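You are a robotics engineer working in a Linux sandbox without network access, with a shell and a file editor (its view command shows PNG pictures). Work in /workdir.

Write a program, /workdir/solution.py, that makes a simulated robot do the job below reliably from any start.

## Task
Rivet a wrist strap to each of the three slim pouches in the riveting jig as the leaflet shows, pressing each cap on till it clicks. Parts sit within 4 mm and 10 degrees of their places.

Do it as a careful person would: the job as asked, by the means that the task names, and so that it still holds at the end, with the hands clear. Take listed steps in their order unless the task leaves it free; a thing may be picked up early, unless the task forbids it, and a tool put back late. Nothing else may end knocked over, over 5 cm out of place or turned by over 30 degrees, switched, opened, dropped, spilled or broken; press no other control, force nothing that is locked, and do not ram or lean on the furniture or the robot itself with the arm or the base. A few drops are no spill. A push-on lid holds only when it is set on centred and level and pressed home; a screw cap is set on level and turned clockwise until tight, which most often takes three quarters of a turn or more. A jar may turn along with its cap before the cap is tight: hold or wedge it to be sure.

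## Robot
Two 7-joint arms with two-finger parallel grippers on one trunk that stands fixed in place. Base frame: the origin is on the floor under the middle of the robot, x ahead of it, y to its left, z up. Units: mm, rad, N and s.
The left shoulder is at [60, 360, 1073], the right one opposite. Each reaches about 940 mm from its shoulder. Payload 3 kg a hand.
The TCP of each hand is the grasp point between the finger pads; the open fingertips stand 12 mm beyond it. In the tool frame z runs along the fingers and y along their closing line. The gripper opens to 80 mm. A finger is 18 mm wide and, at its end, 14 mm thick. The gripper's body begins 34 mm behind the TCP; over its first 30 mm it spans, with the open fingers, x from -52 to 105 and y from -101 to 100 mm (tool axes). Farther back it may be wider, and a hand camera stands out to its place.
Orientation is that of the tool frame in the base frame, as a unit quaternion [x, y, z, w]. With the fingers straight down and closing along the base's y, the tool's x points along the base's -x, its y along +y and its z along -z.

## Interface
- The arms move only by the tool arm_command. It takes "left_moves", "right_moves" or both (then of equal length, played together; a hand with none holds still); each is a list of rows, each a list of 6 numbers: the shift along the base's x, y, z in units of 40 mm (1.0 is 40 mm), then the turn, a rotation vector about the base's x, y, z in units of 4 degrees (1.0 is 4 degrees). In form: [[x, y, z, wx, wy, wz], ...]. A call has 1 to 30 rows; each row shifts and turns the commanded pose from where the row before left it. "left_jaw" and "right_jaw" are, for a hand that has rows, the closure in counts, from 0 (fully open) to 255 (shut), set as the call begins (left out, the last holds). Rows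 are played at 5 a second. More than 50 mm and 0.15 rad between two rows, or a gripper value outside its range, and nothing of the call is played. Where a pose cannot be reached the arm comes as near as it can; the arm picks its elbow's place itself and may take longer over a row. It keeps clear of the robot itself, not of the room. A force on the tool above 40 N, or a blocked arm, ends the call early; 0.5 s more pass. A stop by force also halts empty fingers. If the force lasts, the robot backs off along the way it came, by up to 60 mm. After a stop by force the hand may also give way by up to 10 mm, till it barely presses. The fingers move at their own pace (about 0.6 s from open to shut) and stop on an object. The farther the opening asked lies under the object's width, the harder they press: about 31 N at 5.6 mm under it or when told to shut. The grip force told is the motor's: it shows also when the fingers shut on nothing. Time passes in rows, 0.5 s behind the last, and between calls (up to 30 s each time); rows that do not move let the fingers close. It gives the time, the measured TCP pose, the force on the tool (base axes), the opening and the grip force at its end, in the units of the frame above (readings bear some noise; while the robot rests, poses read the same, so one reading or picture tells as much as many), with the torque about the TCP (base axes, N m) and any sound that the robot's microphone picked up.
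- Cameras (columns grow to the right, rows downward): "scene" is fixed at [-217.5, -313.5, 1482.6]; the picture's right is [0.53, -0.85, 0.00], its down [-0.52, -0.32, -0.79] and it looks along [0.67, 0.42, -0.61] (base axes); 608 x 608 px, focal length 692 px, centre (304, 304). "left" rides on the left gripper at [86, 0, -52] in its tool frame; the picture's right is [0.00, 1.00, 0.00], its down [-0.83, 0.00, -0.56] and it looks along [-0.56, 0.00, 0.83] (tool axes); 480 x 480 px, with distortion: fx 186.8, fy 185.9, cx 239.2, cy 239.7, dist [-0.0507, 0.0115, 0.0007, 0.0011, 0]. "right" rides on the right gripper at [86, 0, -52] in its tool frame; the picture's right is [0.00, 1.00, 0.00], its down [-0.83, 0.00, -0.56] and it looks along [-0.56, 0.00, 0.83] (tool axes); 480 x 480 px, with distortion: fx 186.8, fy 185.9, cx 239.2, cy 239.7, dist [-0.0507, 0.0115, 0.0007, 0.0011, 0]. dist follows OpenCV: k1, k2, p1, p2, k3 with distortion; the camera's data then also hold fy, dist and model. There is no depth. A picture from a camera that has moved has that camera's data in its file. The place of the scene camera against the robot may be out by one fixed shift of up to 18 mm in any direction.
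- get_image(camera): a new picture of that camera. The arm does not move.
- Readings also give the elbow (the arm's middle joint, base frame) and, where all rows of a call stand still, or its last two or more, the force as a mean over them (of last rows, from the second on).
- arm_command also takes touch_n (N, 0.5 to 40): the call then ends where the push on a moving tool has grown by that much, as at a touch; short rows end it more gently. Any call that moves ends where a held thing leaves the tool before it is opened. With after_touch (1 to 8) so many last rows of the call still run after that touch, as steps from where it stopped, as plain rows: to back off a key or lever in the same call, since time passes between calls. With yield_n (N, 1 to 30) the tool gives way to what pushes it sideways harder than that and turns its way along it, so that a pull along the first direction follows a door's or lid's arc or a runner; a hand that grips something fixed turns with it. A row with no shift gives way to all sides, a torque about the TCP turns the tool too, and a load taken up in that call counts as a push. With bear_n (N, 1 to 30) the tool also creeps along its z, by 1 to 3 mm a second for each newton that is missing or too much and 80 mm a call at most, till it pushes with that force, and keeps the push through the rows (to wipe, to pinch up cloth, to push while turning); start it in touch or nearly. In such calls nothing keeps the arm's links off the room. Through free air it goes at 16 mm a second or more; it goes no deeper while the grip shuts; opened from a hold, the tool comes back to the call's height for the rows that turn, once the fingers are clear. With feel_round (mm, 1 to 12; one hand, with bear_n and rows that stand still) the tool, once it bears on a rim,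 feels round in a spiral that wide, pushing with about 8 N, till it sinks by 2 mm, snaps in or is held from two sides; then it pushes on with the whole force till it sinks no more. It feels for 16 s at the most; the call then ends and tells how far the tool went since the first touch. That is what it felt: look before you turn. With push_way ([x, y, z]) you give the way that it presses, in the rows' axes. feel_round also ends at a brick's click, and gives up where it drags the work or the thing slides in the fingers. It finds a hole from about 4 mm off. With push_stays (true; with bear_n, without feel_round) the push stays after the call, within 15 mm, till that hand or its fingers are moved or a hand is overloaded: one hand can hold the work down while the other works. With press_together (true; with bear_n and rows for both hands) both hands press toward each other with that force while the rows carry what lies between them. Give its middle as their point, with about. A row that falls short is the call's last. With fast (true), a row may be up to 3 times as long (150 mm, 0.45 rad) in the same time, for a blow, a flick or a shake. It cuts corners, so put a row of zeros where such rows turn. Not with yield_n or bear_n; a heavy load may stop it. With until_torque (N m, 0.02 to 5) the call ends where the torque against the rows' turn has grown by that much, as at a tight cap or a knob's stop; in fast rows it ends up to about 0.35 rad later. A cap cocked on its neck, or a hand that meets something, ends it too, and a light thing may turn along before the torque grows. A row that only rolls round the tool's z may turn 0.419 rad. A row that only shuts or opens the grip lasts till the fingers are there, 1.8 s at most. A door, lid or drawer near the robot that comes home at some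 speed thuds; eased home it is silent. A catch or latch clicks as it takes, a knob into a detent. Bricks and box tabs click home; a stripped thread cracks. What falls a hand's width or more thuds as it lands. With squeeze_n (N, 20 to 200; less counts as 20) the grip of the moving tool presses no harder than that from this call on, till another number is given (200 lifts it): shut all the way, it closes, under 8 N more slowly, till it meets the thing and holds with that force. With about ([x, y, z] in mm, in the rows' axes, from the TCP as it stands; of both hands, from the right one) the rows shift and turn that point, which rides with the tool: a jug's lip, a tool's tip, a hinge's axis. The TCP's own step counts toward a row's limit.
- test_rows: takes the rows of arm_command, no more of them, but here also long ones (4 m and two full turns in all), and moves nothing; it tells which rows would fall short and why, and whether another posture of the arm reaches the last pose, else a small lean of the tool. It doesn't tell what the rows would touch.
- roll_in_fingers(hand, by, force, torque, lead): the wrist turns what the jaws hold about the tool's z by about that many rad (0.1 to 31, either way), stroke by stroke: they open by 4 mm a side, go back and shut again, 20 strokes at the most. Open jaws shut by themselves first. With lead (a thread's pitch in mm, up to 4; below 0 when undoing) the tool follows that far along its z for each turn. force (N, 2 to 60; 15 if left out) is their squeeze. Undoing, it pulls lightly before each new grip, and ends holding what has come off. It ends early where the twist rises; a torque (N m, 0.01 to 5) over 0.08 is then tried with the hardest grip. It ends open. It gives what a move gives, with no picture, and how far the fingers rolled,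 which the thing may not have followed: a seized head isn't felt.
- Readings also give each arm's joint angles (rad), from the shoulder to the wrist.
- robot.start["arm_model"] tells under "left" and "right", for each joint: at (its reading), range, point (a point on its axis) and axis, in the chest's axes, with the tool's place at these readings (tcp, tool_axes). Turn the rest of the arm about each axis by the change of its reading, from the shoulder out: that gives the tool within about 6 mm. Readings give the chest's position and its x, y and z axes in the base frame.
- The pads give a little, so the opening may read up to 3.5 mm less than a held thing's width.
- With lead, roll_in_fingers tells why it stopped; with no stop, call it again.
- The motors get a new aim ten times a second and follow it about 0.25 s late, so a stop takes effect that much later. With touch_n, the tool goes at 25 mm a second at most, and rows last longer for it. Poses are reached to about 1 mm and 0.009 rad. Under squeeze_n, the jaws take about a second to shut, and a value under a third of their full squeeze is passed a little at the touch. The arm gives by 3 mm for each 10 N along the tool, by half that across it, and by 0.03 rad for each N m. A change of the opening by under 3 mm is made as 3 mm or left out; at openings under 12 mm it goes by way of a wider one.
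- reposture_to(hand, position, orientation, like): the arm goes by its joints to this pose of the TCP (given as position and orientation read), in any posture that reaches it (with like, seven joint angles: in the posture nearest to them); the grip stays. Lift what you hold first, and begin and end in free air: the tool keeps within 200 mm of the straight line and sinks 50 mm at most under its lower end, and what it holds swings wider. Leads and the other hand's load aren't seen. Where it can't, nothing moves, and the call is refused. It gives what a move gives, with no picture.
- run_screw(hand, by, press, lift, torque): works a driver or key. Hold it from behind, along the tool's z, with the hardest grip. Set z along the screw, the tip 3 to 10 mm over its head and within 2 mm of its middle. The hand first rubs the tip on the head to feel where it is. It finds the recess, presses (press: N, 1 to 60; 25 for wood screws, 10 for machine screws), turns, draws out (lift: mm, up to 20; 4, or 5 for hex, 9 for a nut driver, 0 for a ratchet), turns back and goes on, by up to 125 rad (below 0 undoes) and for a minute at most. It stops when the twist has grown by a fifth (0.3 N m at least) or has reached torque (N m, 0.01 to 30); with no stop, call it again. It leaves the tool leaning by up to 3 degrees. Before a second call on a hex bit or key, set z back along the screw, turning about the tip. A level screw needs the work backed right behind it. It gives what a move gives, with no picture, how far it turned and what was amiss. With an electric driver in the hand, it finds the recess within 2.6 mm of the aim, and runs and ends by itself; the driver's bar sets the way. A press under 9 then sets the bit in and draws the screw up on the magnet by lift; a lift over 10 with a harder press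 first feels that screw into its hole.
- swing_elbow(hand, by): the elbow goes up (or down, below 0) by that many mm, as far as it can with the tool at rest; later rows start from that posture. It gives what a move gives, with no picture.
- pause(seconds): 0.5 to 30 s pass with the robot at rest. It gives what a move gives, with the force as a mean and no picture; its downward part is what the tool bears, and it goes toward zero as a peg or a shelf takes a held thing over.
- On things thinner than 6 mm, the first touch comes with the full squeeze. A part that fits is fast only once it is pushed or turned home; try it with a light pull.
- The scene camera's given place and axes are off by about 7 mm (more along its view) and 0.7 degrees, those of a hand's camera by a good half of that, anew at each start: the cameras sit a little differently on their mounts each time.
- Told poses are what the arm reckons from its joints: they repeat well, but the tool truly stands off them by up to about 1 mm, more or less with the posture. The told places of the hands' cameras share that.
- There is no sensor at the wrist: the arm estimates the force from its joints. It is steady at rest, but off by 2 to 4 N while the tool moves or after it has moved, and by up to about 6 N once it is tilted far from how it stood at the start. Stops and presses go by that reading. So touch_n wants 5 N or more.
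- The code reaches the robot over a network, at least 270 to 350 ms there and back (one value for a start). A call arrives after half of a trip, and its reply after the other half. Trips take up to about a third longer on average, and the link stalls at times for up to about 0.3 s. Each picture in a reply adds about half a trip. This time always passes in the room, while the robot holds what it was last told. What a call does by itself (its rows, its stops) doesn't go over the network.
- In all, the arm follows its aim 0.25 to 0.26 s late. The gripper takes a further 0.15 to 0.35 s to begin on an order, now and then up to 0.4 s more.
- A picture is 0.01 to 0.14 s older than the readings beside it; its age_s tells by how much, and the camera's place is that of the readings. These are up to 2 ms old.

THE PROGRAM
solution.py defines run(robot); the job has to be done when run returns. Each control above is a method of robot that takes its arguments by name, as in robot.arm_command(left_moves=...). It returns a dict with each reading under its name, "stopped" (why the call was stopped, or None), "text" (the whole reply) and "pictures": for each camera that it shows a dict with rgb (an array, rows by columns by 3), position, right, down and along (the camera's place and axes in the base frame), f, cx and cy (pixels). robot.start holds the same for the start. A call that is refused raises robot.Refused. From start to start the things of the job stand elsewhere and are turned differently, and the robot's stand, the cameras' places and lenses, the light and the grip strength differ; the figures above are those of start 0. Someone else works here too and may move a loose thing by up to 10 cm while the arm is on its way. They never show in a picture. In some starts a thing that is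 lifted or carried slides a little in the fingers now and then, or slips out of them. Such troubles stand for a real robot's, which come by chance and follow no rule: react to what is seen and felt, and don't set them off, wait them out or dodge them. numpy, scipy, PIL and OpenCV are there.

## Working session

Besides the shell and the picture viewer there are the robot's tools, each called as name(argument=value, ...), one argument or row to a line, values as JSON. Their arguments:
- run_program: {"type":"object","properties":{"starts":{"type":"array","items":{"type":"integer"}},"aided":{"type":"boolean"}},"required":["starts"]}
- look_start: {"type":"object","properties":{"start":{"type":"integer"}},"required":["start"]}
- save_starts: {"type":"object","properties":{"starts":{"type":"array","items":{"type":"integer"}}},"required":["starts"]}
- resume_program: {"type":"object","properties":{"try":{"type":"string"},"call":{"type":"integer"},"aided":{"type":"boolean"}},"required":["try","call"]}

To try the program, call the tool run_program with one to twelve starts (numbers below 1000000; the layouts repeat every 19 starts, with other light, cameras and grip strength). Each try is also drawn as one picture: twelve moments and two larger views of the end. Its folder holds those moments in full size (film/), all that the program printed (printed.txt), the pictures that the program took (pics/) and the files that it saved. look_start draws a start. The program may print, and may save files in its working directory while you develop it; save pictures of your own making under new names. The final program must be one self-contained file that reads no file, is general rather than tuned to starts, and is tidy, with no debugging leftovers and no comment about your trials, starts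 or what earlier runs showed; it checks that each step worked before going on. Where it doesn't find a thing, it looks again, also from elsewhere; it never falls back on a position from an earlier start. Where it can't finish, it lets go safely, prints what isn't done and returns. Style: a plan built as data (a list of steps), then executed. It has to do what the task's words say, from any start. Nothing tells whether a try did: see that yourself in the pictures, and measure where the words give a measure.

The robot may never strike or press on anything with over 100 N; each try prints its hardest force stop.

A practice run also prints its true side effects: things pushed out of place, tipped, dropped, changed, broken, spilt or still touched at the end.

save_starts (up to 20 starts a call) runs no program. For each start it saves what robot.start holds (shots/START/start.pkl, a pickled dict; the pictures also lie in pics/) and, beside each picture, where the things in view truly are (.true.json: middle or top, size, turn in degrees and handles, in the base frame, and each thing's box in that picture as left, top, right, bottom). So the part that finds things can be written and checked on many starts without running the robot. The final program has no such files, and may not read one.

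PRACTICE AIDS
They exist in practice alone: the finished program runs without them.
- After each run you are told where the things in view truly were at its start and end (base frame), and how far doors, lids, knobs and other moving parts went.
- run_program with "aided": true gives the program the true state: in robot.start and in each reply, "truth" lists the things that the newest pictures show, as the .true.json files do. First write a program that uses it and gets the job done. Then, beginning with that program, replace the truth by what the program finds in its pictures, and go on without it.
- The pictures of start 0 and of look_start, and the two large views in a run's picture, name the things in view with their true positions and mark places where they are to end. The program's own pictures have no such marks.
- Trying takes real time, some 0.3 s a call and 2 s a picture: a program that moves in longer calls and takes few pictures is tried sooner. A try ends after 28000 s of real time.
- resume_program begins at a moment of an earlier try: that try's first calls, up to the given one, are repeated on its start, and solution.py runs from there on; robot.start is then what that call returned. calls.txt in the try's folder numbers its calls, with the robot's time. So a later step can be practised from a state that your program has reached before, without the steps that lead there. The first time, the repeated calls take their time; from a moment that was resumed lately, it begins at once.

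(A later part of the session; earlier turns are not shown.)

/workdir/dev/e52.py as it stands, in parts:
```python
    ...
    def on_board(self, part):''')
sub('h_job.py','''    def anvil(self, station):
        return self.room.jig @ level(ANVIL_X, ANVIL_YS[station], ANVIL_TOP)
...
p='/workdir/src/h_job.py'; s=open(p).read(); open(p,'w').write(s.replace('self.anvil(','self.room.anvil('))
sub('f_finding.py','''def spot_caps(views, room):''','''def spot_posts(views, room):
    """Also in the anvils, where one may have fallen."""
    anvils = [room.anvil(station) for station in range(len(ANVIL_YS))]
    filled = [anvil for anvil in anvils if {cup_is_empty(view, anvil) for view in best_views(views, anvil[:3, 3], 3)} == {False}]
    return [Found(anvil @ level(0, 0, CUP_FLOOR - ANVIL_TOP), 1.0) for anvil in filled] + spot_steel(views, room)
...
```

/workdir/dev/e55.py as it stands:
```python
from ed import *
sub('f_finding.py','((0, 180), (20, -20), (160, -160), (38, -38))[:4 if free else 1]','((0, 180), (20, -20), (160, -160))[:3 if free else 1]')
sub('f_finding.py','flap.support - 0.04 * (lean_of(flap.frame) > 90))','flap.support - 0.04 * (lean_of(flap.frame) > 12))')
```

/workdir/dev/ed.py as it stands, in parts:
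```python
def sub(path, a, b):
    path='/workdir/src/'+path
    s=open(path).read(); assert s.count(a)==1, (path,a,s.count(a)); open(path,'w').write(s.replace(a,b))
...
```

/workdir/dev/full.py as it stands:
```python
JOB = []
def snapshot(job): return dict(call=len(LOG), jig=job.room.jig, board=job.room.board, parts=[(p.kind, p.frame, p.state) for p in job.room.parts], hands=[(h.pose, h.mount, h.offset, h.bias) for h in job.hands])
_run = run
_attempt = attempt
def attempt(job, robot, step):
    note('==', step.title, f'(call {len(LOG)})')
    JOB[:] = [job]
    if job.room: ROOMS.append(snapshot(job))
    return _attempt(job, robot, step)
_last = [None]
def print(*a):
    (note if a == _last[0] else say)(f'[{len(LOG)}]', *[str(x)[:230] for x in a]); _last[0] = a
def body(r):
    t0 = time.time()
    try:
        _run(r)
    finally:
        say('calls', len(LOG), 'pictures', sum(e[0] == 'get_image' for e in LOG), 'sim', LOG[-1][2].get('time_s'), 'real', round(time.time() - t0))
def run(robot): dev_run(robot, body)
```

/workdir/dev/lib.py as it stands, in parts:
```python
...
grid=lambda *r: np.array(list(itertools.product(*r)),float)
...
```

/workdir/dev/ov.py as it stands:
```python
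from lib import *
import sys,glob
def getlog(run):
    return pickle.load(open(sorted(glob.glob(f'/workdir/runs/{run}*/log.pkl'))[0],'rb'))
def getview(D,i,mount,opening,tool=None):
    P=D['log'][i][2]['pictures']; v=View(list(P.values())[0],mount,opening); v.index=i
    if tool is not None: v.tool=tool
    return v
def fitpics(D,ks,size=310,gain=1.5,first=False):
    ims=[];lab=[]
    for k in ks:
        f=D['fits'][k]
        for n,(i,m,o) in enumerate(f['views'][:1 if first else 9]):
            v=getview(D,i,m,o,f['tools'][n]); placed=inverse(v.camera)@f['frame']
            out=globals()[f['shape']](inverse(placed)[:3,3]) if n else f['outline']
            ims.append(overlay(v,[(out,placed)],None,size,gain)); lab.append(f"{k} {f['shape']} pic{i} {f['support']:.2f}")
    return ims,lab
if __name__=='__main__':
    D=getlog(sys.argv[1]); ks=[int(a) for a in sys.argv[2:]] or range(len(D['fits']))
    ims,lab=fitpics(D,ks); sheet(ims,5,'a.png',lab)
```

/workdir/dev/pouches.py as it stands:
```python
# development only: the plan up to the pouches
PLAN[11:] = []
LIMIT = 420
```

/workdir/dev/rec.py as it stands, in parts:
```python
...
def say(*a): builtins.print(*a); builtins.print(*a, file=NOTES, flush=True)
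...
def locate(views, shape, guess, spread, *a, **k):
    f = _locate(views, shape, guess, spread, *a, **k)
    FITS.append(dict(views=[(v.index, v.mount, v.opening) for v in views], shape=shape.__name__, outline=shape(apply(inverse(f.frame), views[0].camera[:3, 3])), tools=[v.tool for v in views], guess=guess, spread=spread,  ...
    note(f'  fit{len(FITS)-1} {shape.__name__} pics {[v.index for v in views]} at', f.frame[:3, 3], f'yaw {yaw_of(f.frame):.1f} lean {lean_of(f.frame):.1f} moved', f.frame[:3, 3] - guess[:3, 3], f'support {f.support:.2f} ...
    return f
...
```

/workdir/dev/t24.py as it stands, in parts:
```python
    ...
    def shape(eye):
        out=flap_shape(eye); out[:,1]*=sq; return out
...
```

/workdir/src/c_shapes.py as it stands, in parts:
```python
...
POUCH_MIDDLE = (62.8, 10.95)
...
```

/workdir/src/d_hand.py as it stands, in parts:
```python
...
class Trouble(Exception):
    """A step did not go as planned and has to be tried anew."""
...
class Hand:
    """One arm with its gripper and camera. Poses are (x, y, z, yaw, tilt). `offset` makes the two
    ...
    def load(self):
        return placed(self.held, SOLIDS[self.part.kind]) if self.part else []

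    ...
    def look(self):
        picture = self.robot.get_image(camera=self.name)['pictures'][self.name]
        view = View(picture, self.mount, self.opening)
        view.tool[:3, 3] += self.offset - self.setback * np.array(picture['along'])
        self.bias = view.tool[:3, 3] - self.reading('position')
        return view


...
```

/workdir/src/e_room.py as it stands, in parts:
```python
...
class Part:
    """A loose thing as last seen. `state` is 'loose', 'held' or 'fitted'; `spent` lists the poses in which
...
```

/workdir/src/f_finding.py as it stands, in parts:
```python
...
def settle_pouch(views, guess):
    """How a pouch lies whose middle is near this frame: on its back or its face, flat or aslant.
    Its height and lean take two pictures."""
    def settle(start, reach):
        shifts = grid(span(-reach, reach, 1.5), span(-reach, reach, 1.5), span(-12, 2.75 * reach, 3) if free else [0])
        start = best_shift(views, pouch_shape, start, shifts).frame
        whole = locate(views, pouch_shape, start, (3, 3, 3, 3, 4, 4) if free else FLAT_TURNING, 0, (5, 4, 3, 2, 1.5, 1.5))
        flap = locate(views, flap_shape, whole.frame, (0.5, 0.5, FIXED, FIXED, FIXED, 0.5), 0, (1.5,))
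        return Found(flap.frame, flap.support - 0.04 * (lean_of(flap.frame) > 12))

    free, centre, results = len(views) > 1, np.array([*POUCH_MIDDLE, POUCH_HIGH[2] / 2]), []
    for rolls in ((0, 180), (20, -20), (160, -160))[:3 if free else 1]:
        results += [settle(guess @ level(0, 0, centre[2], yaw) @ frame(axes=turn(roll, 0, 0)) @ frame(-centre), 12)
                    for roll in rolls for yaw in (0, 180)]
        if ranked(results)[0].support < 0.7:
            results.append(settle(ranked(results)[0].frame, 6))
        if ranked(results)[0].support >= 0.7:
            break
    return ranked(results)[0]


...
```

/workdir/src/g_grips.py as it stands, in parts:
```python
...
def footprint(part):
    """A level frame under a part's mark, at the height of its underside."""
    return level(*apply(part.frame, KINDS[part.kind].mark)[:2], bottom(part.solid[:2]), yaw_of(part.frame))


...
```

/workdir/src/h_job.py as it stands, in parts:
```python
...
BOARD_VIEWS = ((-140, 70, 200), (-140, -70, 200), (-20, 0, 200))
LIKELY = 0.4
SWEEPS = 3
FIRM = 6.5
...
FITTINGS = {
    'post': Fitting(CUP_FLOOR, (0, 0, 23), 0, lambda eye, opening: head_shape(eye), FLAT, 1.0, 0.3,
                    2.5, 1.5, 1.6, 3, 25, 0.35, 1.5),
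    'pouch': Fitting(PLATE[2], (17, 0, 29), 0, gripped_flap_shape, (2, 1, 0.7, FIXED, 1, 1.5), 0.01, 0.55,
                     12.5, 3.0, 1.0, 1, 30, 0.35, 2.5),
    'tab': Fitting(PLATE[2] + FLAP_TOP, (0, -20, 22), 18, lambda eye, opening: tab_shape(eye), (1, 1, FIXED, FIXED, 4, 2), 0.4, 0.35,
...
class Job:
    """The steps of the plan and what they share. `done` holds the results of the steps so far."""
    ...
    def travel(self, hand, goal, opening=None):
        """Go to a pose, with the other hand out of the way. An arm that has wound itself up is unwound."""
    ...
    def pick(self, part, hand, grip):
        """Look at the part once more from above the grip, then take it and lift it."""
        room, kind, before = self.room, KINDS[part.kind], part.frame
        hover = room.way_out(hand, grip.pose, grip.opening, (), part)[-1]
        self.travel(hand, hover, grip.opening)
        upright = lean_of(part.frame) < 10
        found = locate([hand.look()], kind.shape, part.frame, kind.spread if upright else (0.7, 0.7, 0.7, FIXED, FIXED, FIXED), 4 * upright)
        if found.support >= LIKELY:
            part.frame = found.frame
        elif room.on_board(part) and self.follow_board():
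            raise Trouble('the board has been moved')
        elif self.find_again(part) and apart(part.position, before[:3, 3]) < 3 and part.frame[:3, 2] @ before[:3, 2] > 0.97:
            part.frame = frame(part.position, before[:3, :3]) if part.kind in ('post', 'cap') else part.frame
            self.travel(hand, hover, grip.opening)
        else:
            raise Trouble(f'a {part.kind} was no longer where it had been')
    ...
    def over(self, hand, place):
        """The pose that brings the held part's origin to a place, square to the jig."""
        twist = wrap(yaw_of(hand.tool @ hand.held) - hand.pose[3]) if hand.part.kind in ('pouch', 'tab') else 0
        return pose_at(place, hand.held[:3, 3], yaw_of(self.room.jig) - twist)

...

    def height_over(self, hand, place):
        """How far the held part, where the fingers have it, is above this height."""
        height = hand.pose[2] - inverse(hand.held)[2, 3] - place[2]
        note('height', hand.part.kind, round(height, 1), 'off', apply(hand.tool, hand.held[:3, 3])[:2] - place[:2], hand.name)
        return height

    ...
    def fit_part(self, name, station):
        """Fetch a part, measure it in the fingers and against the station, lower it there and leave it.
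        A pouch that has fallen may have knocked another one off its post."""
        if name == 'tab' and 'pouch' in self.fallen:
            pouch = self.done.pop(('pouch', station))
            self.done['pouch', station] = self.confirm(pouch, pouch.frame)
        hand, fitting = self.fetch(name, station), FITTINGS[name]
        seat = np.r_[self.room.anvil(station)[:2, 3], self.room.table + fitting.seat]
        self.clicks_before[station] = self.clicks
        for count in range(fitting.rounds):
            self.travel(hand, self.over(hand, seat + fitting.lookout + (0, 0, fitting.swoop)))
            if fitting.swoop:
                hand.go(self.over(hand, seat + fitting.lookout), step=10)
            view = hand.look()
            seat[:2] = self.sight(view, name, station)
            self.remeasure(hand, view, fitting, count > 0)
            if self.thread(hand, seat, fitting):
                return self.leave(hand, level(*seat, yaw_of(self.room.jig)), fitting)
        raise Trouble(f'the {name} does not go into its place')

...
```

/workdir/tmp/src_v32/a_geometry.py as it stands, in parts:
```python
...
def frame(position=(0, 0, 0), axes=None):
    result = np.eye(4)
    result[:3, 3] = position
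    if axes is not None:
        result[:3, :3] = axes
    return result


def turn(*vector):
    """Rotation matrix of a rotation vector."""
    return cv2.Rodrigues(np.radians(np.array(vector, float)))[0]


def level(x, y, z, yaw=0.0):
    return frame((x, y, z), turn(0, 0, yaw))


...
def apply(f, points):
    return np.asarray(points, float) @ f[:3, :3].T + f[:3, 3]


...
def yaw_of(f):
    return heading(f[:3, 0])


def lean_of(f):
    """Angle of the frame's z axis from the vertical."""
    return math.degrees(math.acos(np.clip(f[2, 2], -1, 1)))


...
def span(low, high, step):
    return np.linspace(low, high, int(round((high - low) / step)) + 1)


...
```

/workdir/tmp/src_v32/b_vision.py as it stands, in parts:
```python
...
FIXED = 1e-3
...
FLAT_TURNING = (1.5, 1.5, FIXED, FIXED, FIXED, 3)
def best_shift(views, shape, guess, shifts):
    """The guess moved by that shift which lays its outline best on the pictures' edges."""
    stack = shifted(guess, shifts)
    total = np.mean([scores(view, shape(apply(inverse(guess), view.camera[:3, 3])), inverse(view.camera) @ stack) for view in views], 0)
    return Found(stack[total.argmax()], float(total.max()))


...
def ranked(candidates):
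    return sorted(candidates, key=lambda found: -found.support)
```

```bash
cd /workdir && sed -n 120,176p src/c_shapes.py; sed -n 195,275p src/b_vision.py; grep -n "POUCH" src/c_shapes.py | head
```

```text
def cap_shape(eye):
    """From above, only the dome stands out against what lies behind it."""
    outline = toppled_cap_shape(eye)
    return outline[outline[:, 2] > 3.0] if unit(eye)[2] > 0.2 else outline


def dome_shape(eye):
    """The part of the cap that mirrors the ceiling; its wall mirrors the floor."""
    return silhouette(((6.15, 5.2), *CAP_PROFILE[2:]), eye)


def gripped_cap_shape(eye):
    """Over the dark tab the whole cap stands out."""
    outline = silhouette(CAP_PROFILE, eye)
    outline[:, 6] = BRIGHTER
    return outline


def two_faced(shape):
    """A pouch's back is the mirror image of its face."""
    def either(eye):
        if eye[2] > POUCH_HIGH[2] / 2:
            return shape(eye)
        outline = shape(eye * (1, 1, -1) + (0, 0, POUCH_HIGH[2])) * (1, 1, -1, -1, -1, 1, 1)
        outline[:, 2] += POUCH_HIGH[2]
        return outline
    return either


@two_faced
def flap_shape(eye):
    (x, right, _), (_, left, _) = POUCH_LOW, POUCH_HIGH
    edges = polyline([(11, left), (x, left), (x, right), (11, right)], FLAP_TOP, DARKER, 2.5)
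    stitches = [polyline([(-10.5, y + 1), (-10.5, y - 1)], FLAP_TOP, BRIGHTER, 2) for y in span(-10.6, 34.4, 5)]
    stitches += [polyline([(-9.4, y - 1), (-9.4, y + 1)], FLAP_TOP, BRIGHTER, 2) for y in span(-10.6, 34.4, 5)]
    edges = skirted(edges, eye, FLAP_TOP - FLAP_LOW)
    edges[:, 6] = ANY
    return np.vstack([edges, circle((0, 0, FLAP_TOP), 2.9, ANY, 28), *stitches])


def gripped_flap_shape(eye, opening):
    """Between the fingers the pouch is squashed to their opening."""
    outline = flap_shape(eye)
    outline[:, 1] *= min(1.0, (opening + 1.2) / (POUCH_HIGH[1] - POUCH_LOW[1]))
    return outline


@two_faced
def pouch_shape(eye):
    (_, right, _), (end, left, _) = POUCH_LOW, POUCH_HIGH
    sides = np.vstack([polyline([(15, right), (end - 3, right)], 11.0, DARKER, 4),
                       polyline([(end - 3, left), (15, left)], 11.0, DARKER, 4)])
    return np.vstack([flap_shape(eye), sides[np.abs(facing(sides, eye)) < 0.45]])


            return [((s.view.pixels(apply(s.place(values), f[0])) - f[1]) * f[2]).sum(1) for s, f in live]

        miss = np.concatenate(misses(x))
        slope = np.stack([np.concatenate(misses(x + 0.02 * e)) - miss for e in np.eye(len(x))], 1) / 0.02
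        trust = np.concatenate([f[3] for _, f in live])
        change = np.zeros(len(x))
        for scale in (reach / 2, reach / 3, reach / 4, reach / 4):
            weight = trust / (1 + ((miss + slope @ change) / scale) ** 2) / 0.5 ** 2
            change = -np.linalg.solve(slope.T @ (weight[:, None] * slope) + np.diag(spread ** -2),
                                      slope.T @ (weight * miss) + (x - start) / spread ** 2)
        x = x + change
        shares = iter(float(f[3] @ (np.abs(m) < 0.7) / f[4]) for m, (_, f) in zip(misses(x), live))
        support = [next(shares) if f else 0.0 for f in found]
    return Fit(x, support)


def scores(view, outline, placed, past_gripper=True):
    """How well the outline lies on edges, from 0 to 1, for each of a stack of frames."""
    result = []
    for first in range(0, len(placed), 2000):
        uv, normals = trace(view, outline, placed[first:first + 2000])
        inside, outside = sample(view.blurred, uv - BLUR * normals), sample(view.blurred, uv + BLUR * normals)
        step = contrast(inside, outside, outline[:, 6]) / ((inside + outside).mean(-1) / 2 + 20)
        seen = view.shows(uv, past_gripper)
        result.append((np.tanh(step / 0.12) * seen).sum(1) / np.maximum(seen.sum(1), 0.5 * len(outline)))
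    return np.concatenate(result)


def shifted(base, shifts):
    """A stack of frames: `base` moved by each shift along the outer axes."""
    stack = np.tile(base, (len(shifts), 1, 1))
    stack[:, :3, 3] += shifts
    return stack


def grid(*ranges):
    return np.array(list(itertools.product(*ranges)), float)


def locate_fingers(view):
    """The camera's frame in the tool's, from the fingers in one picture."""
    outline = finger_outline(view.opening)
    shifts = grid(span(-9.1, 9.1, 0.7), span(-9.1, 9.1, 0.7), span(-13, 19, 1.0))
    placed = shifted(inverse(NOMINAL_MOUNT), -shifts)
    shift = shifts[scores(view, outline, placed, past_gripper=False).argmax()]
    sight = Sight(view, lambda eye: outline, lambda x: inverse(NOMINAL_MOUNT @ nudge(x)), False)
    return fit([sight], (*shift, 0, 0, 0), (3, 3, 3, 0.3, 0.3, 0.3), (2.5, 2, 1.5, 1.5))


Found = namedtuple('Found', 'frame support')
FIXED = 1e-3
FLAT = (1.5, 1.5, FIXED, FIXED, FIXED, FIXED)
FLAT_TURNING = (1.5, 1.5, FIXED, FIXED, FIXED, 3)


def best_shift(views, shape, guess, shifts):
    """The guess moved by that shift which lays its outline best on the pictures' edges."""
    stack = shifted(guess, shifts)
    total = np.mean([scores(view, shape(apply(inverse(guess), view.camera[:3, 3])), inverse(view.camera) @ stack) for view in views], 0)
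    return Found(stack[total.argmax()], float(total.max()))


def locate(views, shape, guess, spread, search=0.0, reaches=(3, 2, 1.5, 1.5)):
    """A thing's frame from its outline, starting at a guess that may be `search` off sideways.
    `spread` says how freely it shifts along and turns about its own axes."""
    if search:
        steps = span(-search, search, 0.75)
        guess = best_shift(views, shape, guess, grid(steps, steps, [0])).frame
    sights = [Sight(view, shape, lambda x, seen=inverse(view.camera) @ guess: seen @ nudge(x)) for view in views]
    result = fit(sights, np.zeros(6), spread, reaches)
    return Found(guess @ nudge(result.x), float(np.mean(result.support)))


def ranked(candidates):
    return sorted(candidates, key=lambda found: -found.support)
17:POUCH_LOW, POUCH_HIGH = (-12.6, -16.8, 0.0), (138.2, 38.7, 22.0)
18:POUCH_MIDDLE = (62.8, 10.95)
143:        if eye[2] > POUCH_HIGH[2] / 2:
145:        outline = shape(eye * (1, 1, -1) + (0, 0, POUCH_HIGH[2])) * (1, 1, -1, -1, -1, 1, 1)
146:        outline[:, 2] += POUCH_HIGH[2]
153:    (x, right, _), (_, left, _) = POUCH_LOW, POUCH_HIGH
165:    outline[:, 1] *= min(1.0, (opening + 1.2) / (POUCH_HIGH[1] - POUCH_LOW[1]))
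171:    (_, right, _), (end, left, _) = POUCH_LOW, POUCH_HIGH
```

```bash
cd /workdir && sed -n 1,200p src/g_grips.py; cat runs/0[34]*/notes.txt runs/02[5-9]*/notes.txt | grep "^examined pouch" | awk '{printf "%.2f\n", int($NF*20)/20}' | sort | uniq -c | tr '\n' ';'
```

```text
# ---------------------------------------------------------------- grips

Grip = namedtuple('Grip', 'pose opening width grade')
Grip.__doc__ = """A way to take a part, with the jaws' opening before and their width on it. `grade`
tells how often the part has then to be set down and taken anew before it can go into the jig; a
fraction more marks an awkward grip."""

YAWS = sorted(span(-120, 120, 10), key=abs)
LEAST_TILT, MOST_TILT = {'post': -30, 'pouch': -70, 'tab': -30, 'cap': -46}, 48
FLIPPING_GRIP = (15, 45, 108, 0)
LEVEL = {'post': 5, 'pouch': 5, 'tab': 3.5, 'cap': 12}
STEM_WIDTH, HEAD_WIDTH, CAP_WIDTH, POUCH_WIDTH = 3.4, 11.0, 11.7, 46.5
# Where along a tab it can be held, and its width there.
TAB_HOLDS = ((-1, 20.8), (5, 20.8), (8.5, 20.8), (-8, 20.8), (TAB_RING, 17), (-20, 17), (-29, 17), (-32, 17), (TAB_STUD, 7.5), (-49, 7.5))


def post_grips(place):
    """By the stem; in a corner, with one finger sweeping it in. A lying post is stood up, or else first moved into the open."""
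    lean, azimuth = lean_of(place), heading(place[:3, 2])
    head, stem, tip = apply(place, [(0, 0, 2), (0, 0, POST_HEAD + 2), (0, 0, POST_LENGTH)])
    if lean < 10:
        for yaw in YAWS:
            yield Grip(pose_at(stem, (5, 0, FINGERTIP), yaw), 20, STEM_WIDTH, 0)
        for along, aside, tilt, yaw in itertools.product((0, -5), (0, 15, -15, 34, -34), (-3, -6, -10, -20), span(-40, 40, 5)):
            yield Grip(pose_at(stem, (along, aside, FINGERTIP), yaw, tilt), min(OPEN, 20 + 2 * abs(aside)), STEM_WIDTH, 1)
    elif lean < 70:
        for side, tilt in itertools.product((1, -1), (0, 10, 20, 30)):
            above_head = apply(place, (0, 0, POST_HEAD + 1 + abs(lean - tilt) / 10))
            yield Grip(pose_at(above_head, (side * (4 - tilt / 5), 0, FINGERTIP), azimuth + 90 - 90 * side, side * tilt), 22, STEM_WIDTH, 1)
    else:
        yield Grip(pose_at(head, (-5, 0, 8.7), azimuth, 45), 24, HEAD_WIDTH, 1)
        yield Grip(pose_at(head, (3, 0, 9.3), azimuth + 180, -28), 24, HEAD_WIDTH, 1)
        under = np.r_[tip[:2], bottom(placed(place, SOLIDS['post']))]
        for askew, half_turn in itertools.product((0, 10, -10, 20, -20, 30, -30), (0, 180)):
            pose = pose_at(under, (0, 0, FINGERTIP + 1), azimuth + half_turn + askew)
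            yield Grip(pose, 18 + abs(askew) / 10, STEM_WIDTH, 2 + abs(askew) / 100)


def pouch_grips(place):
    """Across the body; for the jig, from the flap's end, where the camera sees the hole. One that
    lies on its face is taken by the far end, so that the hand can tip it over its flap."""
    for choice in [*itertools.product((15, 19), (0, -20, 20, 40), (55, 75, 95, 35, 115, 25), (0, 180)), FLIPPING_GRIP]:
        height, tilt, along, half_turn = choice
        middle = apply(place, (along, POUCH_MIDDLE[1], POUCH_HIGH[2] / 2))
        pose = np.r_[middle + (0, 0, height - POUCH_HIGH[2] / 2 + abs(tilt) / 15), yaw_of(place) + half_turn, tilt]
        grade = 1 + (choice != FLIPPING_GRIP) if lean_of(place) > 90 else int(choice != (15, 0, 55, 0) or lean_of(place) > 1)
        yield Grip(pose, 53 + height, POUCH_WIDTH, grade)


def tab_grips(place):
    """Across the head; where there is no room for that, by the ring or the band."""
    lowest = bottom(placed(place, SOLIDS['tab'][:1]))
    for (along, width), spare, half_turn in itertools.product(TAB_HOLDS, (11, 6.5), (0, 180)):
        x, y, z = apply(place, (along, 0, 0))
        pose = pose_at((x, y, max(lowest, z - 2.5)), (0, 0, FINGERTIP + 0.6), yaw_of(place) + half_turn)
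        yield Grip(pose, width + spare, width, int((along, half_turn) != (-1, 0) or lean_of(place) > 9))


def cap_grips(place):
    """By its rim. A toppled cap gets a quarter turn, twice if it lies on its dome, or is first moved into the open."""
    lean, azimuth, middle = lean_of(place), heading(place[:3, 2]), apply(place, (0, 0, 2.4))
    if lean < 50:
        for along, tilt, rise, yaw in itertools.product((0, -4, 4), (0, -15), (0, 2), YAWS):
            pose = pose_at(place[:3, 3], (along, 0, FINGERTIP + 0.8 + rise - tilt / 8), yaw, tilt)
            yield Grip(pose, 26 + rise, CAP_WIDTH, int(any((along, tilt, rise, lean > 1))))
    elif lean < 135:
        yield Grip(pose_at(middle, (-3, 0, 10.2), azimuth, 45), 24, CAP_WIDTH, 1)
        yield Grip(pose_at(middle, (3, 0, 9.3), azimuth + 180, -28), 24, CAP_WIDTH, 1)
        for quarter, width in enumerate((CAP_WIDTH, CAP_TOP - 1) * 2):
            yield Grip(pose_at(middle, (0, 0, FINGERTIP - 4), azimuth + 90 * quarter), 24, width, 2)
    else:
        for yaw in span(-165, 180, 15):
            yield Grip(pose_at(middle, (-3.2, 0, 11.2), yaw, 45), 24, CAP_WIDTH, 1)
            yield Grip(pose_at(middle, (0, 0, FINGERTIP - 3.5), yaw), 24, CAP_WIDTH, 2)


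Kind = namedtuple('Kind', 'spot mark settle views height backs least shape spread grips centre')
Kind.__doc__ = """How a part is found: `spot` gives places where its `mark` may be, and `settle` its frame from so
many `views`, taken from this `height` and these distances, at `least` with this support. How it is measured from
nearby: its `shape` and the `spread` of the fit. How it is taken: its `grips`, which bring its `centre` midway
between the fingers."""
NEAR_FIRST, FAR_FIRST = (15, 70, 110, 150), (70, 100, 45, 150, 15)
KINDS = {
    'post': Kind(spot_posts, (0, 0, 4), settle_post, 3, 105, NEAR_FIRST, 0.5, post_shape, FLAT, post_grips, (0, 0, 8)),
    'pouch': Kind(spot_pouches, (*POUCH_MIDDLE, 0), settle_pouch, 2, 150, FAR_FIRST, 0.5,
                  pouch_shape, FLAT_TURNING, pouch_grips, (*POUCH_MIDDLE, 0)),
    'tab': Kind(spot_tabs, (TAB_STUD, 0, 0), settle_tab, 2, 120, NEAR_FIRST, 0.32, lying_tab_shape, FLAT_TURNING, tab_grips, (0, 0, 0)),
    'cap': Kind(spot_caps, (0, 0, 2.4), settle_cap, 3, 105, NEAR_FIRST, 0.55, cap_shape, FLAT, cap_grips, (0, 0, 2.4)),
}


def footprint(part):
    """A level frame under a part's mark, at the height of its underside."""
    return level(*apply(part.frame, KINDS[part.kind].mark)[:2], bottom(part.solid[:2]), yaw_of(part.frame))


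def lay(room, part, place):
    """Note where a part was seen. If it lies nearly level, or nearly on the floor, it is taken to do so exactly."""
    middle = apply(place, (*KINDS[part.kind].centre[:2], 0))
    part.frame = level(*place[:2, 3], middle[2], yaw_of(place)) if lean_of(place) < LEVEL[part.kind] else place
    if part.kind in PROFILES:
        lowest = apply(part.frame, turned(PROFILES[part.kind]))[:, 2].min()
    else:
        lowest = bottom(part.solid[:1]) if lean_of(part.frame) < 10 else math.inf
    gap = lowest - room.floor(middle, part)
    if (-1.5 if part.kind == 'cap' else -3.5) < gap < 2.5:
        part.frame = frame((0, 0, -gap)) @ part.frame


def wound(hand, pose):
    """The pose with its yaw counted the way that the wrist can turn."""
    middle = heading(pose[:2] - hand.shoulder[:2]) - 45 * hand.side
    return np.r_[pose[:3], middle + wrap(pose[3] - middle), pose[4]]


def choose_grip(room, part, hands, able, limit=math.inf, spent=()):
    """The easiest hand and grip for a part, or None. Only the `able` hands reach its place in the
    jig. Setting the part down once counts 10 toward the limit, a tight place up to 25; without a
    limit, the hand may go where it has next to no room."""
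    options = []
    for rank, hand in enumerate(hands):
        grips = [grip._replace(pose=wound(hand, grip.pose), grade=max(grip.grade, int(hand not in able)))
                 for grip in KINDS[part.kind].grips(part.frame) if 10 * grip.grade < limit]
        gaps = room.gaps(hand, [grip.pose for grip in grips], 40, only_tall=True) if grips else []
        for grip, gap in zip(grips, gaps):
            effort = (10 * grip.grade + 1.2 * max(0, 20 - gap) + 0.05 * max(0, 80 - reach_margin(hand, grip.pose)) + rank
                      + 0.01 * (abs(grip.pose[3]) + abs(grip.pose[4])) + 0.1 * abs(grip.opening - grips[0].opening)
                      + 8 * sum(hand is used and np.abs(grip.pose - pose).max() < 8 for used, pose in spent))
            if effort < limit and gap > -1.5:
                options.append((effort, hand, grip))
    for tall, low in ((2.5, 0.3 if spent else 2.5), (-1.5, 0.3))[:1 + (limit == math.inf)]:
        for _, hand, grip in sorted(options, key=lambda option: option[0]):
            if room.allows(hand, grip.pose, grip.opening, (), part, tall, low):
                return hand, grip
    return None


def has_grip(room, part, place, hands, able, limit=math.inf):
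    """Whether a part could be taken if it lay at this place."""
    before, part.frame = part.frame, place
    choice = choose_grip(room, part, hands, able, limit)
    part.frame = before
    return choice is not None


def choose_slide(room, part, hands, able):
    """For a part that has no room round it: a hand, a pose with the shut fingers on its top, and
    a shift that slides it to where it can be taken; else None."""
    start, others = part.frame, room.things(but=part)
    frames, halves = (np.array(column) for column in zip(*placed(level(0, 0, 2) @ start, SOLIDS[part.kind][:2])))
    top = np.r_[apply(start, KINDS[part.kind].centre)[:2], frames[0, 2, 3] + halves[0, 2] - 2]
    for distance, azimuth in itertools.product((15, 30, 50), yaw_of(start) + span(0, 330, 30)):
        shift = np.r_[turn(0, 0, azimuth)[:2, 0] * distance, 0, 0, 0]
        gaps = separation(np.array([frame(share * shift[:3]) @ frames for share in span(0, 1, 0.2)]), halves, others)
        better = gaps.min() > min(gaps[0] - 0.5, 0) and has_grip(room, part, frame(shift[:3]) @ start, hands, able)
        for hand, yaw, ahead in itertools.product(hands, (0, 90, -90, 180), (0, 4, 8)) if better else ():
            pose = wound(hand, pose_at(top + ahead * unit(shift[:3]), (0, 0, FINGERTIP), yaw_of(start) + yaw))
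            if all(room.allows(hand, pose + share * shift, 0, (), part, tall=5, low=1) for share in (0, 0.5, 1)):
                return hand, pose, shift
    return None


def choose_sweep(room, hands, place):
    """For a pouch that stands on its edge: a hand and the poses between which its shut fingers push it over; else None."""
    def space(side):
        pieces = placed(place @ level(-POUCH_MIDDLE[0], 45 * side - POUCH_MIDDLE[1], 12), SOLIDS['pouch'])
        return separation(np.array([[middle for middle, _ in pieces]]), np.array([half for _, half in pieces]), room.things())[0]

    for side, hand, yaw in itertools.product(sorted((1, -1), key=space, reverse=True), hands, (0, 180, 90, -90)):
        ends = [wound(hand, pose_at(apply(place, (0, side * y, 42)), (0, 0, FINGERTIP), yaw_of(place) + yaw)) for y in (-50, 25)]
        if abs(ends[0][3] - ends[1][3]) < 1 and all(room.allows(hand, pose, 0, tall=12) for pose in ends):
            return (hand, *ends)
    return None


def level_tilt(part, held):
    """The tilt that comes nearest to making a held part upright."""
    return float(np.clip(math.degrees(math.atan2(held[0, 2], -held[2, 2])), LEAST_TILT[part.kind], MOST_TILT))


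def withdrawn(pose, rise):
    """Where the open fingers go from a part: up, or back if it has to fall over toward the hand."""
    return np.r_[apply(tool_frame(pose), (0, 0, -70)), pose[3:]] if is_flipping(pose) else raised(pose, rise)


def is_free(room, part, place):
    """Whether a part could lie at this place on the table, well apart from the other things."""
    pieces = placed(place, SOLIDS[part.kind])
    points = np.vstack([apply(inverse(room.jig) @ middle, corners(-half, half))[:, :2] for middle, half in pieces])
    low, high = np.transpose(TABLE_TOP)
    frames, halves = (np.array(column) for column in zip(*pieces))
    return (points > low + 25).all() and (points < high - 25).all() and separation(frames[None], halves, room.things(but=part))[0] > 25


def choose_rest(room, hand, hands, able):
    """A pose that sets the held part down where it can be taken in a better grip, and its frame there.
    A lying post may roll a little. To give a cap a quarter turn, the camera has to dip past the table's edge."""
    part, held, grip, load = hand.part, hand.held, hand.grip, hand.load[:2]
      2 0.15;      1 0.20;      5 0.25;      7 0.30;     27 0.35;     22 0.40;     16 0.45;      5 0.50;      2 0.55;      2 0.60;     13 0.65;     36 0.70;     52 0.75;     65 0.80;    126 0.85;    121 0.90;     79 0.95;      8 1.00;
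```

```bash
cd /workdir/dev && cat > t117.py <<'E'
from ov import *
from multiprocessing import Pool
np.set_printoptions(precision=2,suppress=True,linewidth=200)
def one(p):
    try: D=pickle.load(open(p+'/log.pkl','rb'))
    except Exception: return []
    out=[]
    for f in D['fits']:
        if f['shape']=='either' and len(f['views'])==1 and tuple(f['spread'])==FLAT_TURNING:
            i,m,o=f['views'][0]; v=getview(D,i,m,o,f['tools'][0])
            if abs(o-68)>3 or f['guess'][2,3]>745: continue
            flap=locate([v],flap_shape,f['frame'],(0.5,0.5,FIXED,FIXED,FIXED,0.5),0,(1.5,)).support
            fake=[locate([v],pouch_shape,f['frame']@level(x,0,0),FLAT_TURNING,4).support for x in (-30,-15,15,30)]
            out.append((p.split('/')[-1],i,f['support'],flap,max(fake)))
    return out
if __name__=='__main__':
    with Pool(2) as P: R=sum(P.map(one,sorted(glob.glob('/workdir/runs/02[5-9]_*')+glob.glob('/workdir/runs/03[135-9]_*')+glob.glob('/workdir/runs/04*_*'))),[])
    A=np.array([r[2:] for r in R]); print(len(A)); print(np.percentile(A,[0,2,5,10,50,90,98,100],axis=0))
    for r in sorted(R,key=lambda r:r[2])[:16]: print(r[0],r[1],np.array(r[2:]))
E
time python t117.py; grep -h "^examined pouch" ../runs/0[34]*/notes.txt ../runs/02[5-9]*/notes.txt -H | awk '$NF>=0.5 && $NF<0.66' | cut -c9-160
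```

```text
108
[[0.12 0.2  0.1 ]
 [0.4  0.35 0.28]
 [0.45 0.55 0.32]
 [0.52 0.67 0.34]
 [0.64 0.79 0.4 ]
 [0.71 0.92 0.5 ]
 [0.75 0.98 0.52]
 [0.77 0.98 0.57]]
036_start135 121 [0.12 0.2  0.1 ]
035_start115 114 [0.2  0.27 0.33]
035_start118 151 [0.4  0.59 0.41]
031_start7 44 [0.43 0.44 0.35]
031_start10 100 [0.44 0.55 0.37]
031_start8 68 [0.45 0.49 0.41]
040_start144 192 [0.46 0.33 0.52]
036_start129 162 [0.5  0.73 0.38]
031_start10 73 [0.51 0.57 0.39]
036_start127 114 [0.51 0.67 0.42]
035_start114 117 [0.52 0.77 0.51]
035_start122 98 [0.52 0.75 0.34]
031_start9 112 [0.53 0.67 0.36]
036_start131 277 [0.54 0.88 0.35]
036_start130 132 [0.54 0.76 0.38]
036_start127 142 [0.54 0.63 0.42]
030_start6/notes.txt:examined pouch [434.19 630.34 739.83] -> [498.68 628.2  740.71] 167 2 0.5440607015874217
030_start6/notes.txt:examined pouch [346.41 503.98 739.83] -> [368.05 440.27 740.46] 92 7 0.5460734883926484
030_start6/notes.txt:examined pouch [354.67 502.42 739.83] -> [368.54 439.55 739.9 ] 93 5 0.5668482133629921
031_start6/notes.txt:examined pouch [387.15 656.94 739.93] -> [395.65 698.8  762.1 ] -90 179 0.5118471738207968
031_start7/notes.txt:examined pouch [444.73 477.73 739.93] -> [452.19 415.32 740.85] 86 1 0.5517877530474699
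032_start108/notes.txt:examined pouch [623.73 533.65 740.03] -> [691.51 534.69 740.22] 170 1 0.6582792207792209
032_start81/notes.txt:examined pouch [527.94 120.07 740.23] -> [574.89 138.91 731.05] 179 1 0.5007835007897068
034_start10/notes.txt:examined pouch [674.89 550.61 740.21] -> [688.95 610.14 740.78] -111 2 0.6544584955722128
036_start127/notes.txt:examined pouch [625.69 533.4  739.57] -> [691.25 534.85 740.39] 170 1 0.6590909090909092
036_start129/notes.txt:examined pouch [352.32 404.88 740.02] -> [411.2  425.33 740.28] -169 1 0.6350358478389831
040_start144/notes.txt:examined pouch [512.9  325.34 739.54] -> [571.73 337.52 740.84] -180 1 0.509448852973058
025_start76/notes.txt:examined pouch [463.98 476.47 740.17] -> [400.66 463.8  740.17] 1 0 0.6321853320729891
025_start76/notes.txt:examined pouch [462.74 474.81 740.17] -> [401.5  464.15 740.17] 0 0 0.6524568960642166
real	0m6.349s
user	0m7.707s
sys	0m2.960s
```

```bash
cd /workdir && cp -r src tmp/src_v39 && cat dev/ed.py && cd dev && python - <<'E'
from ed import *
between_old = open('/workdir/src/f_finding.py').read()
sub('f_finding.py', '''    """How a pouch lies whose middle is near this frame: on its back or its face, flat or aslant.
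    Its height and lean take two pictures."""
    def settle(start, reach):''', '''    """How a pouch lies whose middle is near this frame: on its back or its face, flat or aslant, or
    else farther along its length, where its sides look the same. Its height and lean take two pictures."""
    def starts(rolls):
        return [guess @ level(0, 0, centre[2], yaw) @ frame(axes=turn(roll, 0, 0)) @ frame(-centre) for roll in rolls for yaw in (0, 180)]

    def settle(start, reach):''')
sub('f_finding.py', '''        results += [settle(guess @ level(0, 0, centre[2], yaw) @ frame(axes=turn(roll, 0, 0)) @ frame(-centre), 12)
                    for roll in rolls for yaw in (0, 180)]
        if ranked(results)[0].support < 0.7:
            results.append(settle(ranked(results)[0].frame, 6))
        if ranked(results)[0].support >= 0.7:
            break
    return ranked(results)[0]
''', '''        results += [settle(start, 12) for start in starts(rolls)]
        if ranked(results)[0].support < 0.7:
            results.append(settle(ranked(results)[0].frame, 6))
        if ranked(results)[0].support >= 0.7:
            return ranked(results)[0]
    lengthwise = grid(span(-81, 81, 1.5), span(-12, 12, 1.5), [0]) @ guess[:3, :3].T
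    slid = (settle(best_shift(views, pouch_shape, start, lengthwise).frame, 6) for start in starts((0,)))
    return ranked(results + [found for found in slid if found.support >= 0.62])[0]
''')
E
cat lib.py | head -20
cat > t118.py <<'E'
from ov import *
import time
from multiprocessing import Pool
np.set_printoptions(precision=1,suppress=True,linewidth=200)
def one(p):
    try: D=pickle.load(open(p+'/log.pkl','rb'))
    except Exception: return []
    out=[]; best={}
    for f in D['fits']:
        if f['shape']=='either' and len(f['views'])==2 and f['spread'][0]==0.5:
            key=tuple(v[0] for v in f['views'])
            if key not in best or f['support']>best[key]['support']: best[key]=f
    rng=np.random.default_rng(len(p)+len(best))
    for key,f in list(best.items())[:5]:
        views=[getview(D,i,m,o,t) for (i,m,o),t in zip(f['views'],f['tools'])]
        part=Part('pouch',f['frame'])
        if f['support']<0.6 or lean_of(f['frame'])>5: continue
        along=rng.choice([-1,1])*rng.uniform(15,75)
        g=footprint(part)@level(along,rng.uniform(-4,4),0,rng.uniform(-2,2))
        t0=time.time(); r=settle_pouch(views,g)
        out.append((p.split('/')[-1],key,f['support'],along,r.support,np.linalg.norm((r.frame-f['frame'])[:3,3]),time.time()-t0))
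    return out
if __name__=='__main__':
    D=getlog('040_start144')
    for key in ((187,189),(207,209)):
        f=[f for f in D['fits'] if tuple(v[0] for v in f['views'])==key][0]
        views=[getview(D,i,m,o,t) for (i,m,o),t in zip(f['views'],f['tools'])]
        r=settle_pouch(views,level(512.9,325.34,739.54)); print(apply(r.frame,(*POUCH_MIDDLE,11)),yaw_of(r.frame),r.support)
    with Pool(2) as P: R=sum(P.map(one,sorted(glob.glob('/workdir/runs/036_*')+glob.glob('/workdir/runs/035_*'))),[])
    print(len(R),'right',sum(r[5]<2 and r[4]>=0.5 for r in R),'lost',sum(r[4]<0.5 for r in R),'time',np.percentile([r[6] for r in R],[50,100]))
    for r in R:
        if r[5]>=2: print(r[0],r[1],np.round(r[2:],2).tolist())
E
time python t118.py
```

```text
def sub(path, a, b):
    path='/workdir/src/'+path
    s=open(path).read(); assert s.count(a)==1, (path,a,s.count(a)); open(path,'w').write(s.replace(a,b))
def between(path, a, b, new):
    path='/workdir/src/'+path
    s=open(path).read(); i=s.index(a); j=s.index(b,i+1) if b else len(s); open(path,'w').write(s[:i]+new+s[j:])
import glob as _g
for _f in sorted(_g.glob('/workdir/src/[a-y]_*.py')):
    exec(compile(open(_f).read(), _f, 'exec'))
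import pickle
from view import *
np.set_printoptions(precision=2,suppress=True,linewidth=200)
def overlay(view, items, box=None, s=5, gain=1.5, pad=12):
    marks=[]
    for k,(outline,placed) in enumerate(items):
        uv,n=trace(view,outline,placed)
        ok=view.shows(uv)
        marks+= [(u,v,[(255,0,0),(0,255,0),(255,255,0),(0,255,255)][k%4] if o else (255,0,255)) for (u,v),o in zip(uv,ok)]
    if box is None:
        a=np.array([m[:2] for m in marks]); c=(a.min(0)+a.max(0))/2; r=int((a.max(0)-a.min(0)).max()/2+pad)
        box=(int(c[0]-r),int(c[1]-r),int(c[0]+r),int(c[1]+r))
        if s>50: s=s/(2*r)
    import view as V
    return V.grid(view.rgb,box,s,gain,0,marks)
grid=lambda *r: np.array(list(itertools.product(*r)),float)
def ray(v,u,w):
[531.9 326.  752. ] 0.4030848085409142 0.9943181818181819
[491.8 324.8 751.1] -179.76993260592675 0.7556818181818181
81 right 81 lost 0 time [3.  3.6]
real	2m5.594s
user	3m31.885s
sys	0m15.520s
```

```bash
cd /workdir/dev && grep -n "LIKELY" ../src/*.py && python - <<'E'
from ed import *
sub('h_job.py', "LIKELY = 0.4\n", "LIKELY = {'post': 0.4, 'pouch': 0.55, 'tab': 0.4, 'cap': 0.4}\n")
sub('h_job.py', "found.support >= LIKELY:", "found.support >= LIKELY[part.kind]:")
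sub('h_job.py', '''    def height_over(self, hand, place):''', '''    def check_pouch(self, hand, place):
        """A pouch that has slid in the fingers would poke the leaflet, so it is first looked at short of its place."""
        self.travel(hand, self.over(hand, place - (30, 0, 0)))
        view, fitting = hand.look(), FITTINGS['pouch']
        if locate([view], lambda eye: fitting.shape(eye, view.opening), view.tool @ hand.held, fitting.spread, 3).support < 0.4:
            raise Trouble('the pouch has slid in the fingers')

    def height_over(self, hand, place):''')
sub('h_job.py', '''        self.clicks_before[station] = self.clicks
        for count''', '''        self.clicks_before[station] = self.clicks
        if name == 'pouch':
            self.check_pouch(hand, seat + fitting.lookout)
        for count''')
E
cat > misgrip.py <<'E'
# development only: the first grip on two of the pouches is off along its length, unknown to the program
_take = Hand.take
_count = Counter()
def take(self, part, grip, centre):
    _take(self, part, grip, centre)
    if part.kind == 'pouch' and grip.grade == 0 and len(_count) < 2 and not _count[self.station]:
        _count[self.station] += 1
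        off = (20, -16)[len(_count) - 1]
        self.held = self.held @ level(off, 0, 0)
        say('belief off by', off)
Hand.take = take
_fetch = Job.fetch
def fetch(self, name, station):
    for hand in self.hands: hand.station = station
    return _fetch(self, name, station)
Job.fetch = fetch
E
sed -i 's/and not _count\[self.station\]/and self.station not in _count/' misgrip.py
cd .. && dev/mk.sh dev/full.py dev/pouches.py dev/misgrip.py
```

```text
../src/h_job.py:11:LIKELY = 0.4
../src/h_job.py:272:        if found.support >= LIKELY:
2198 solution.py
```

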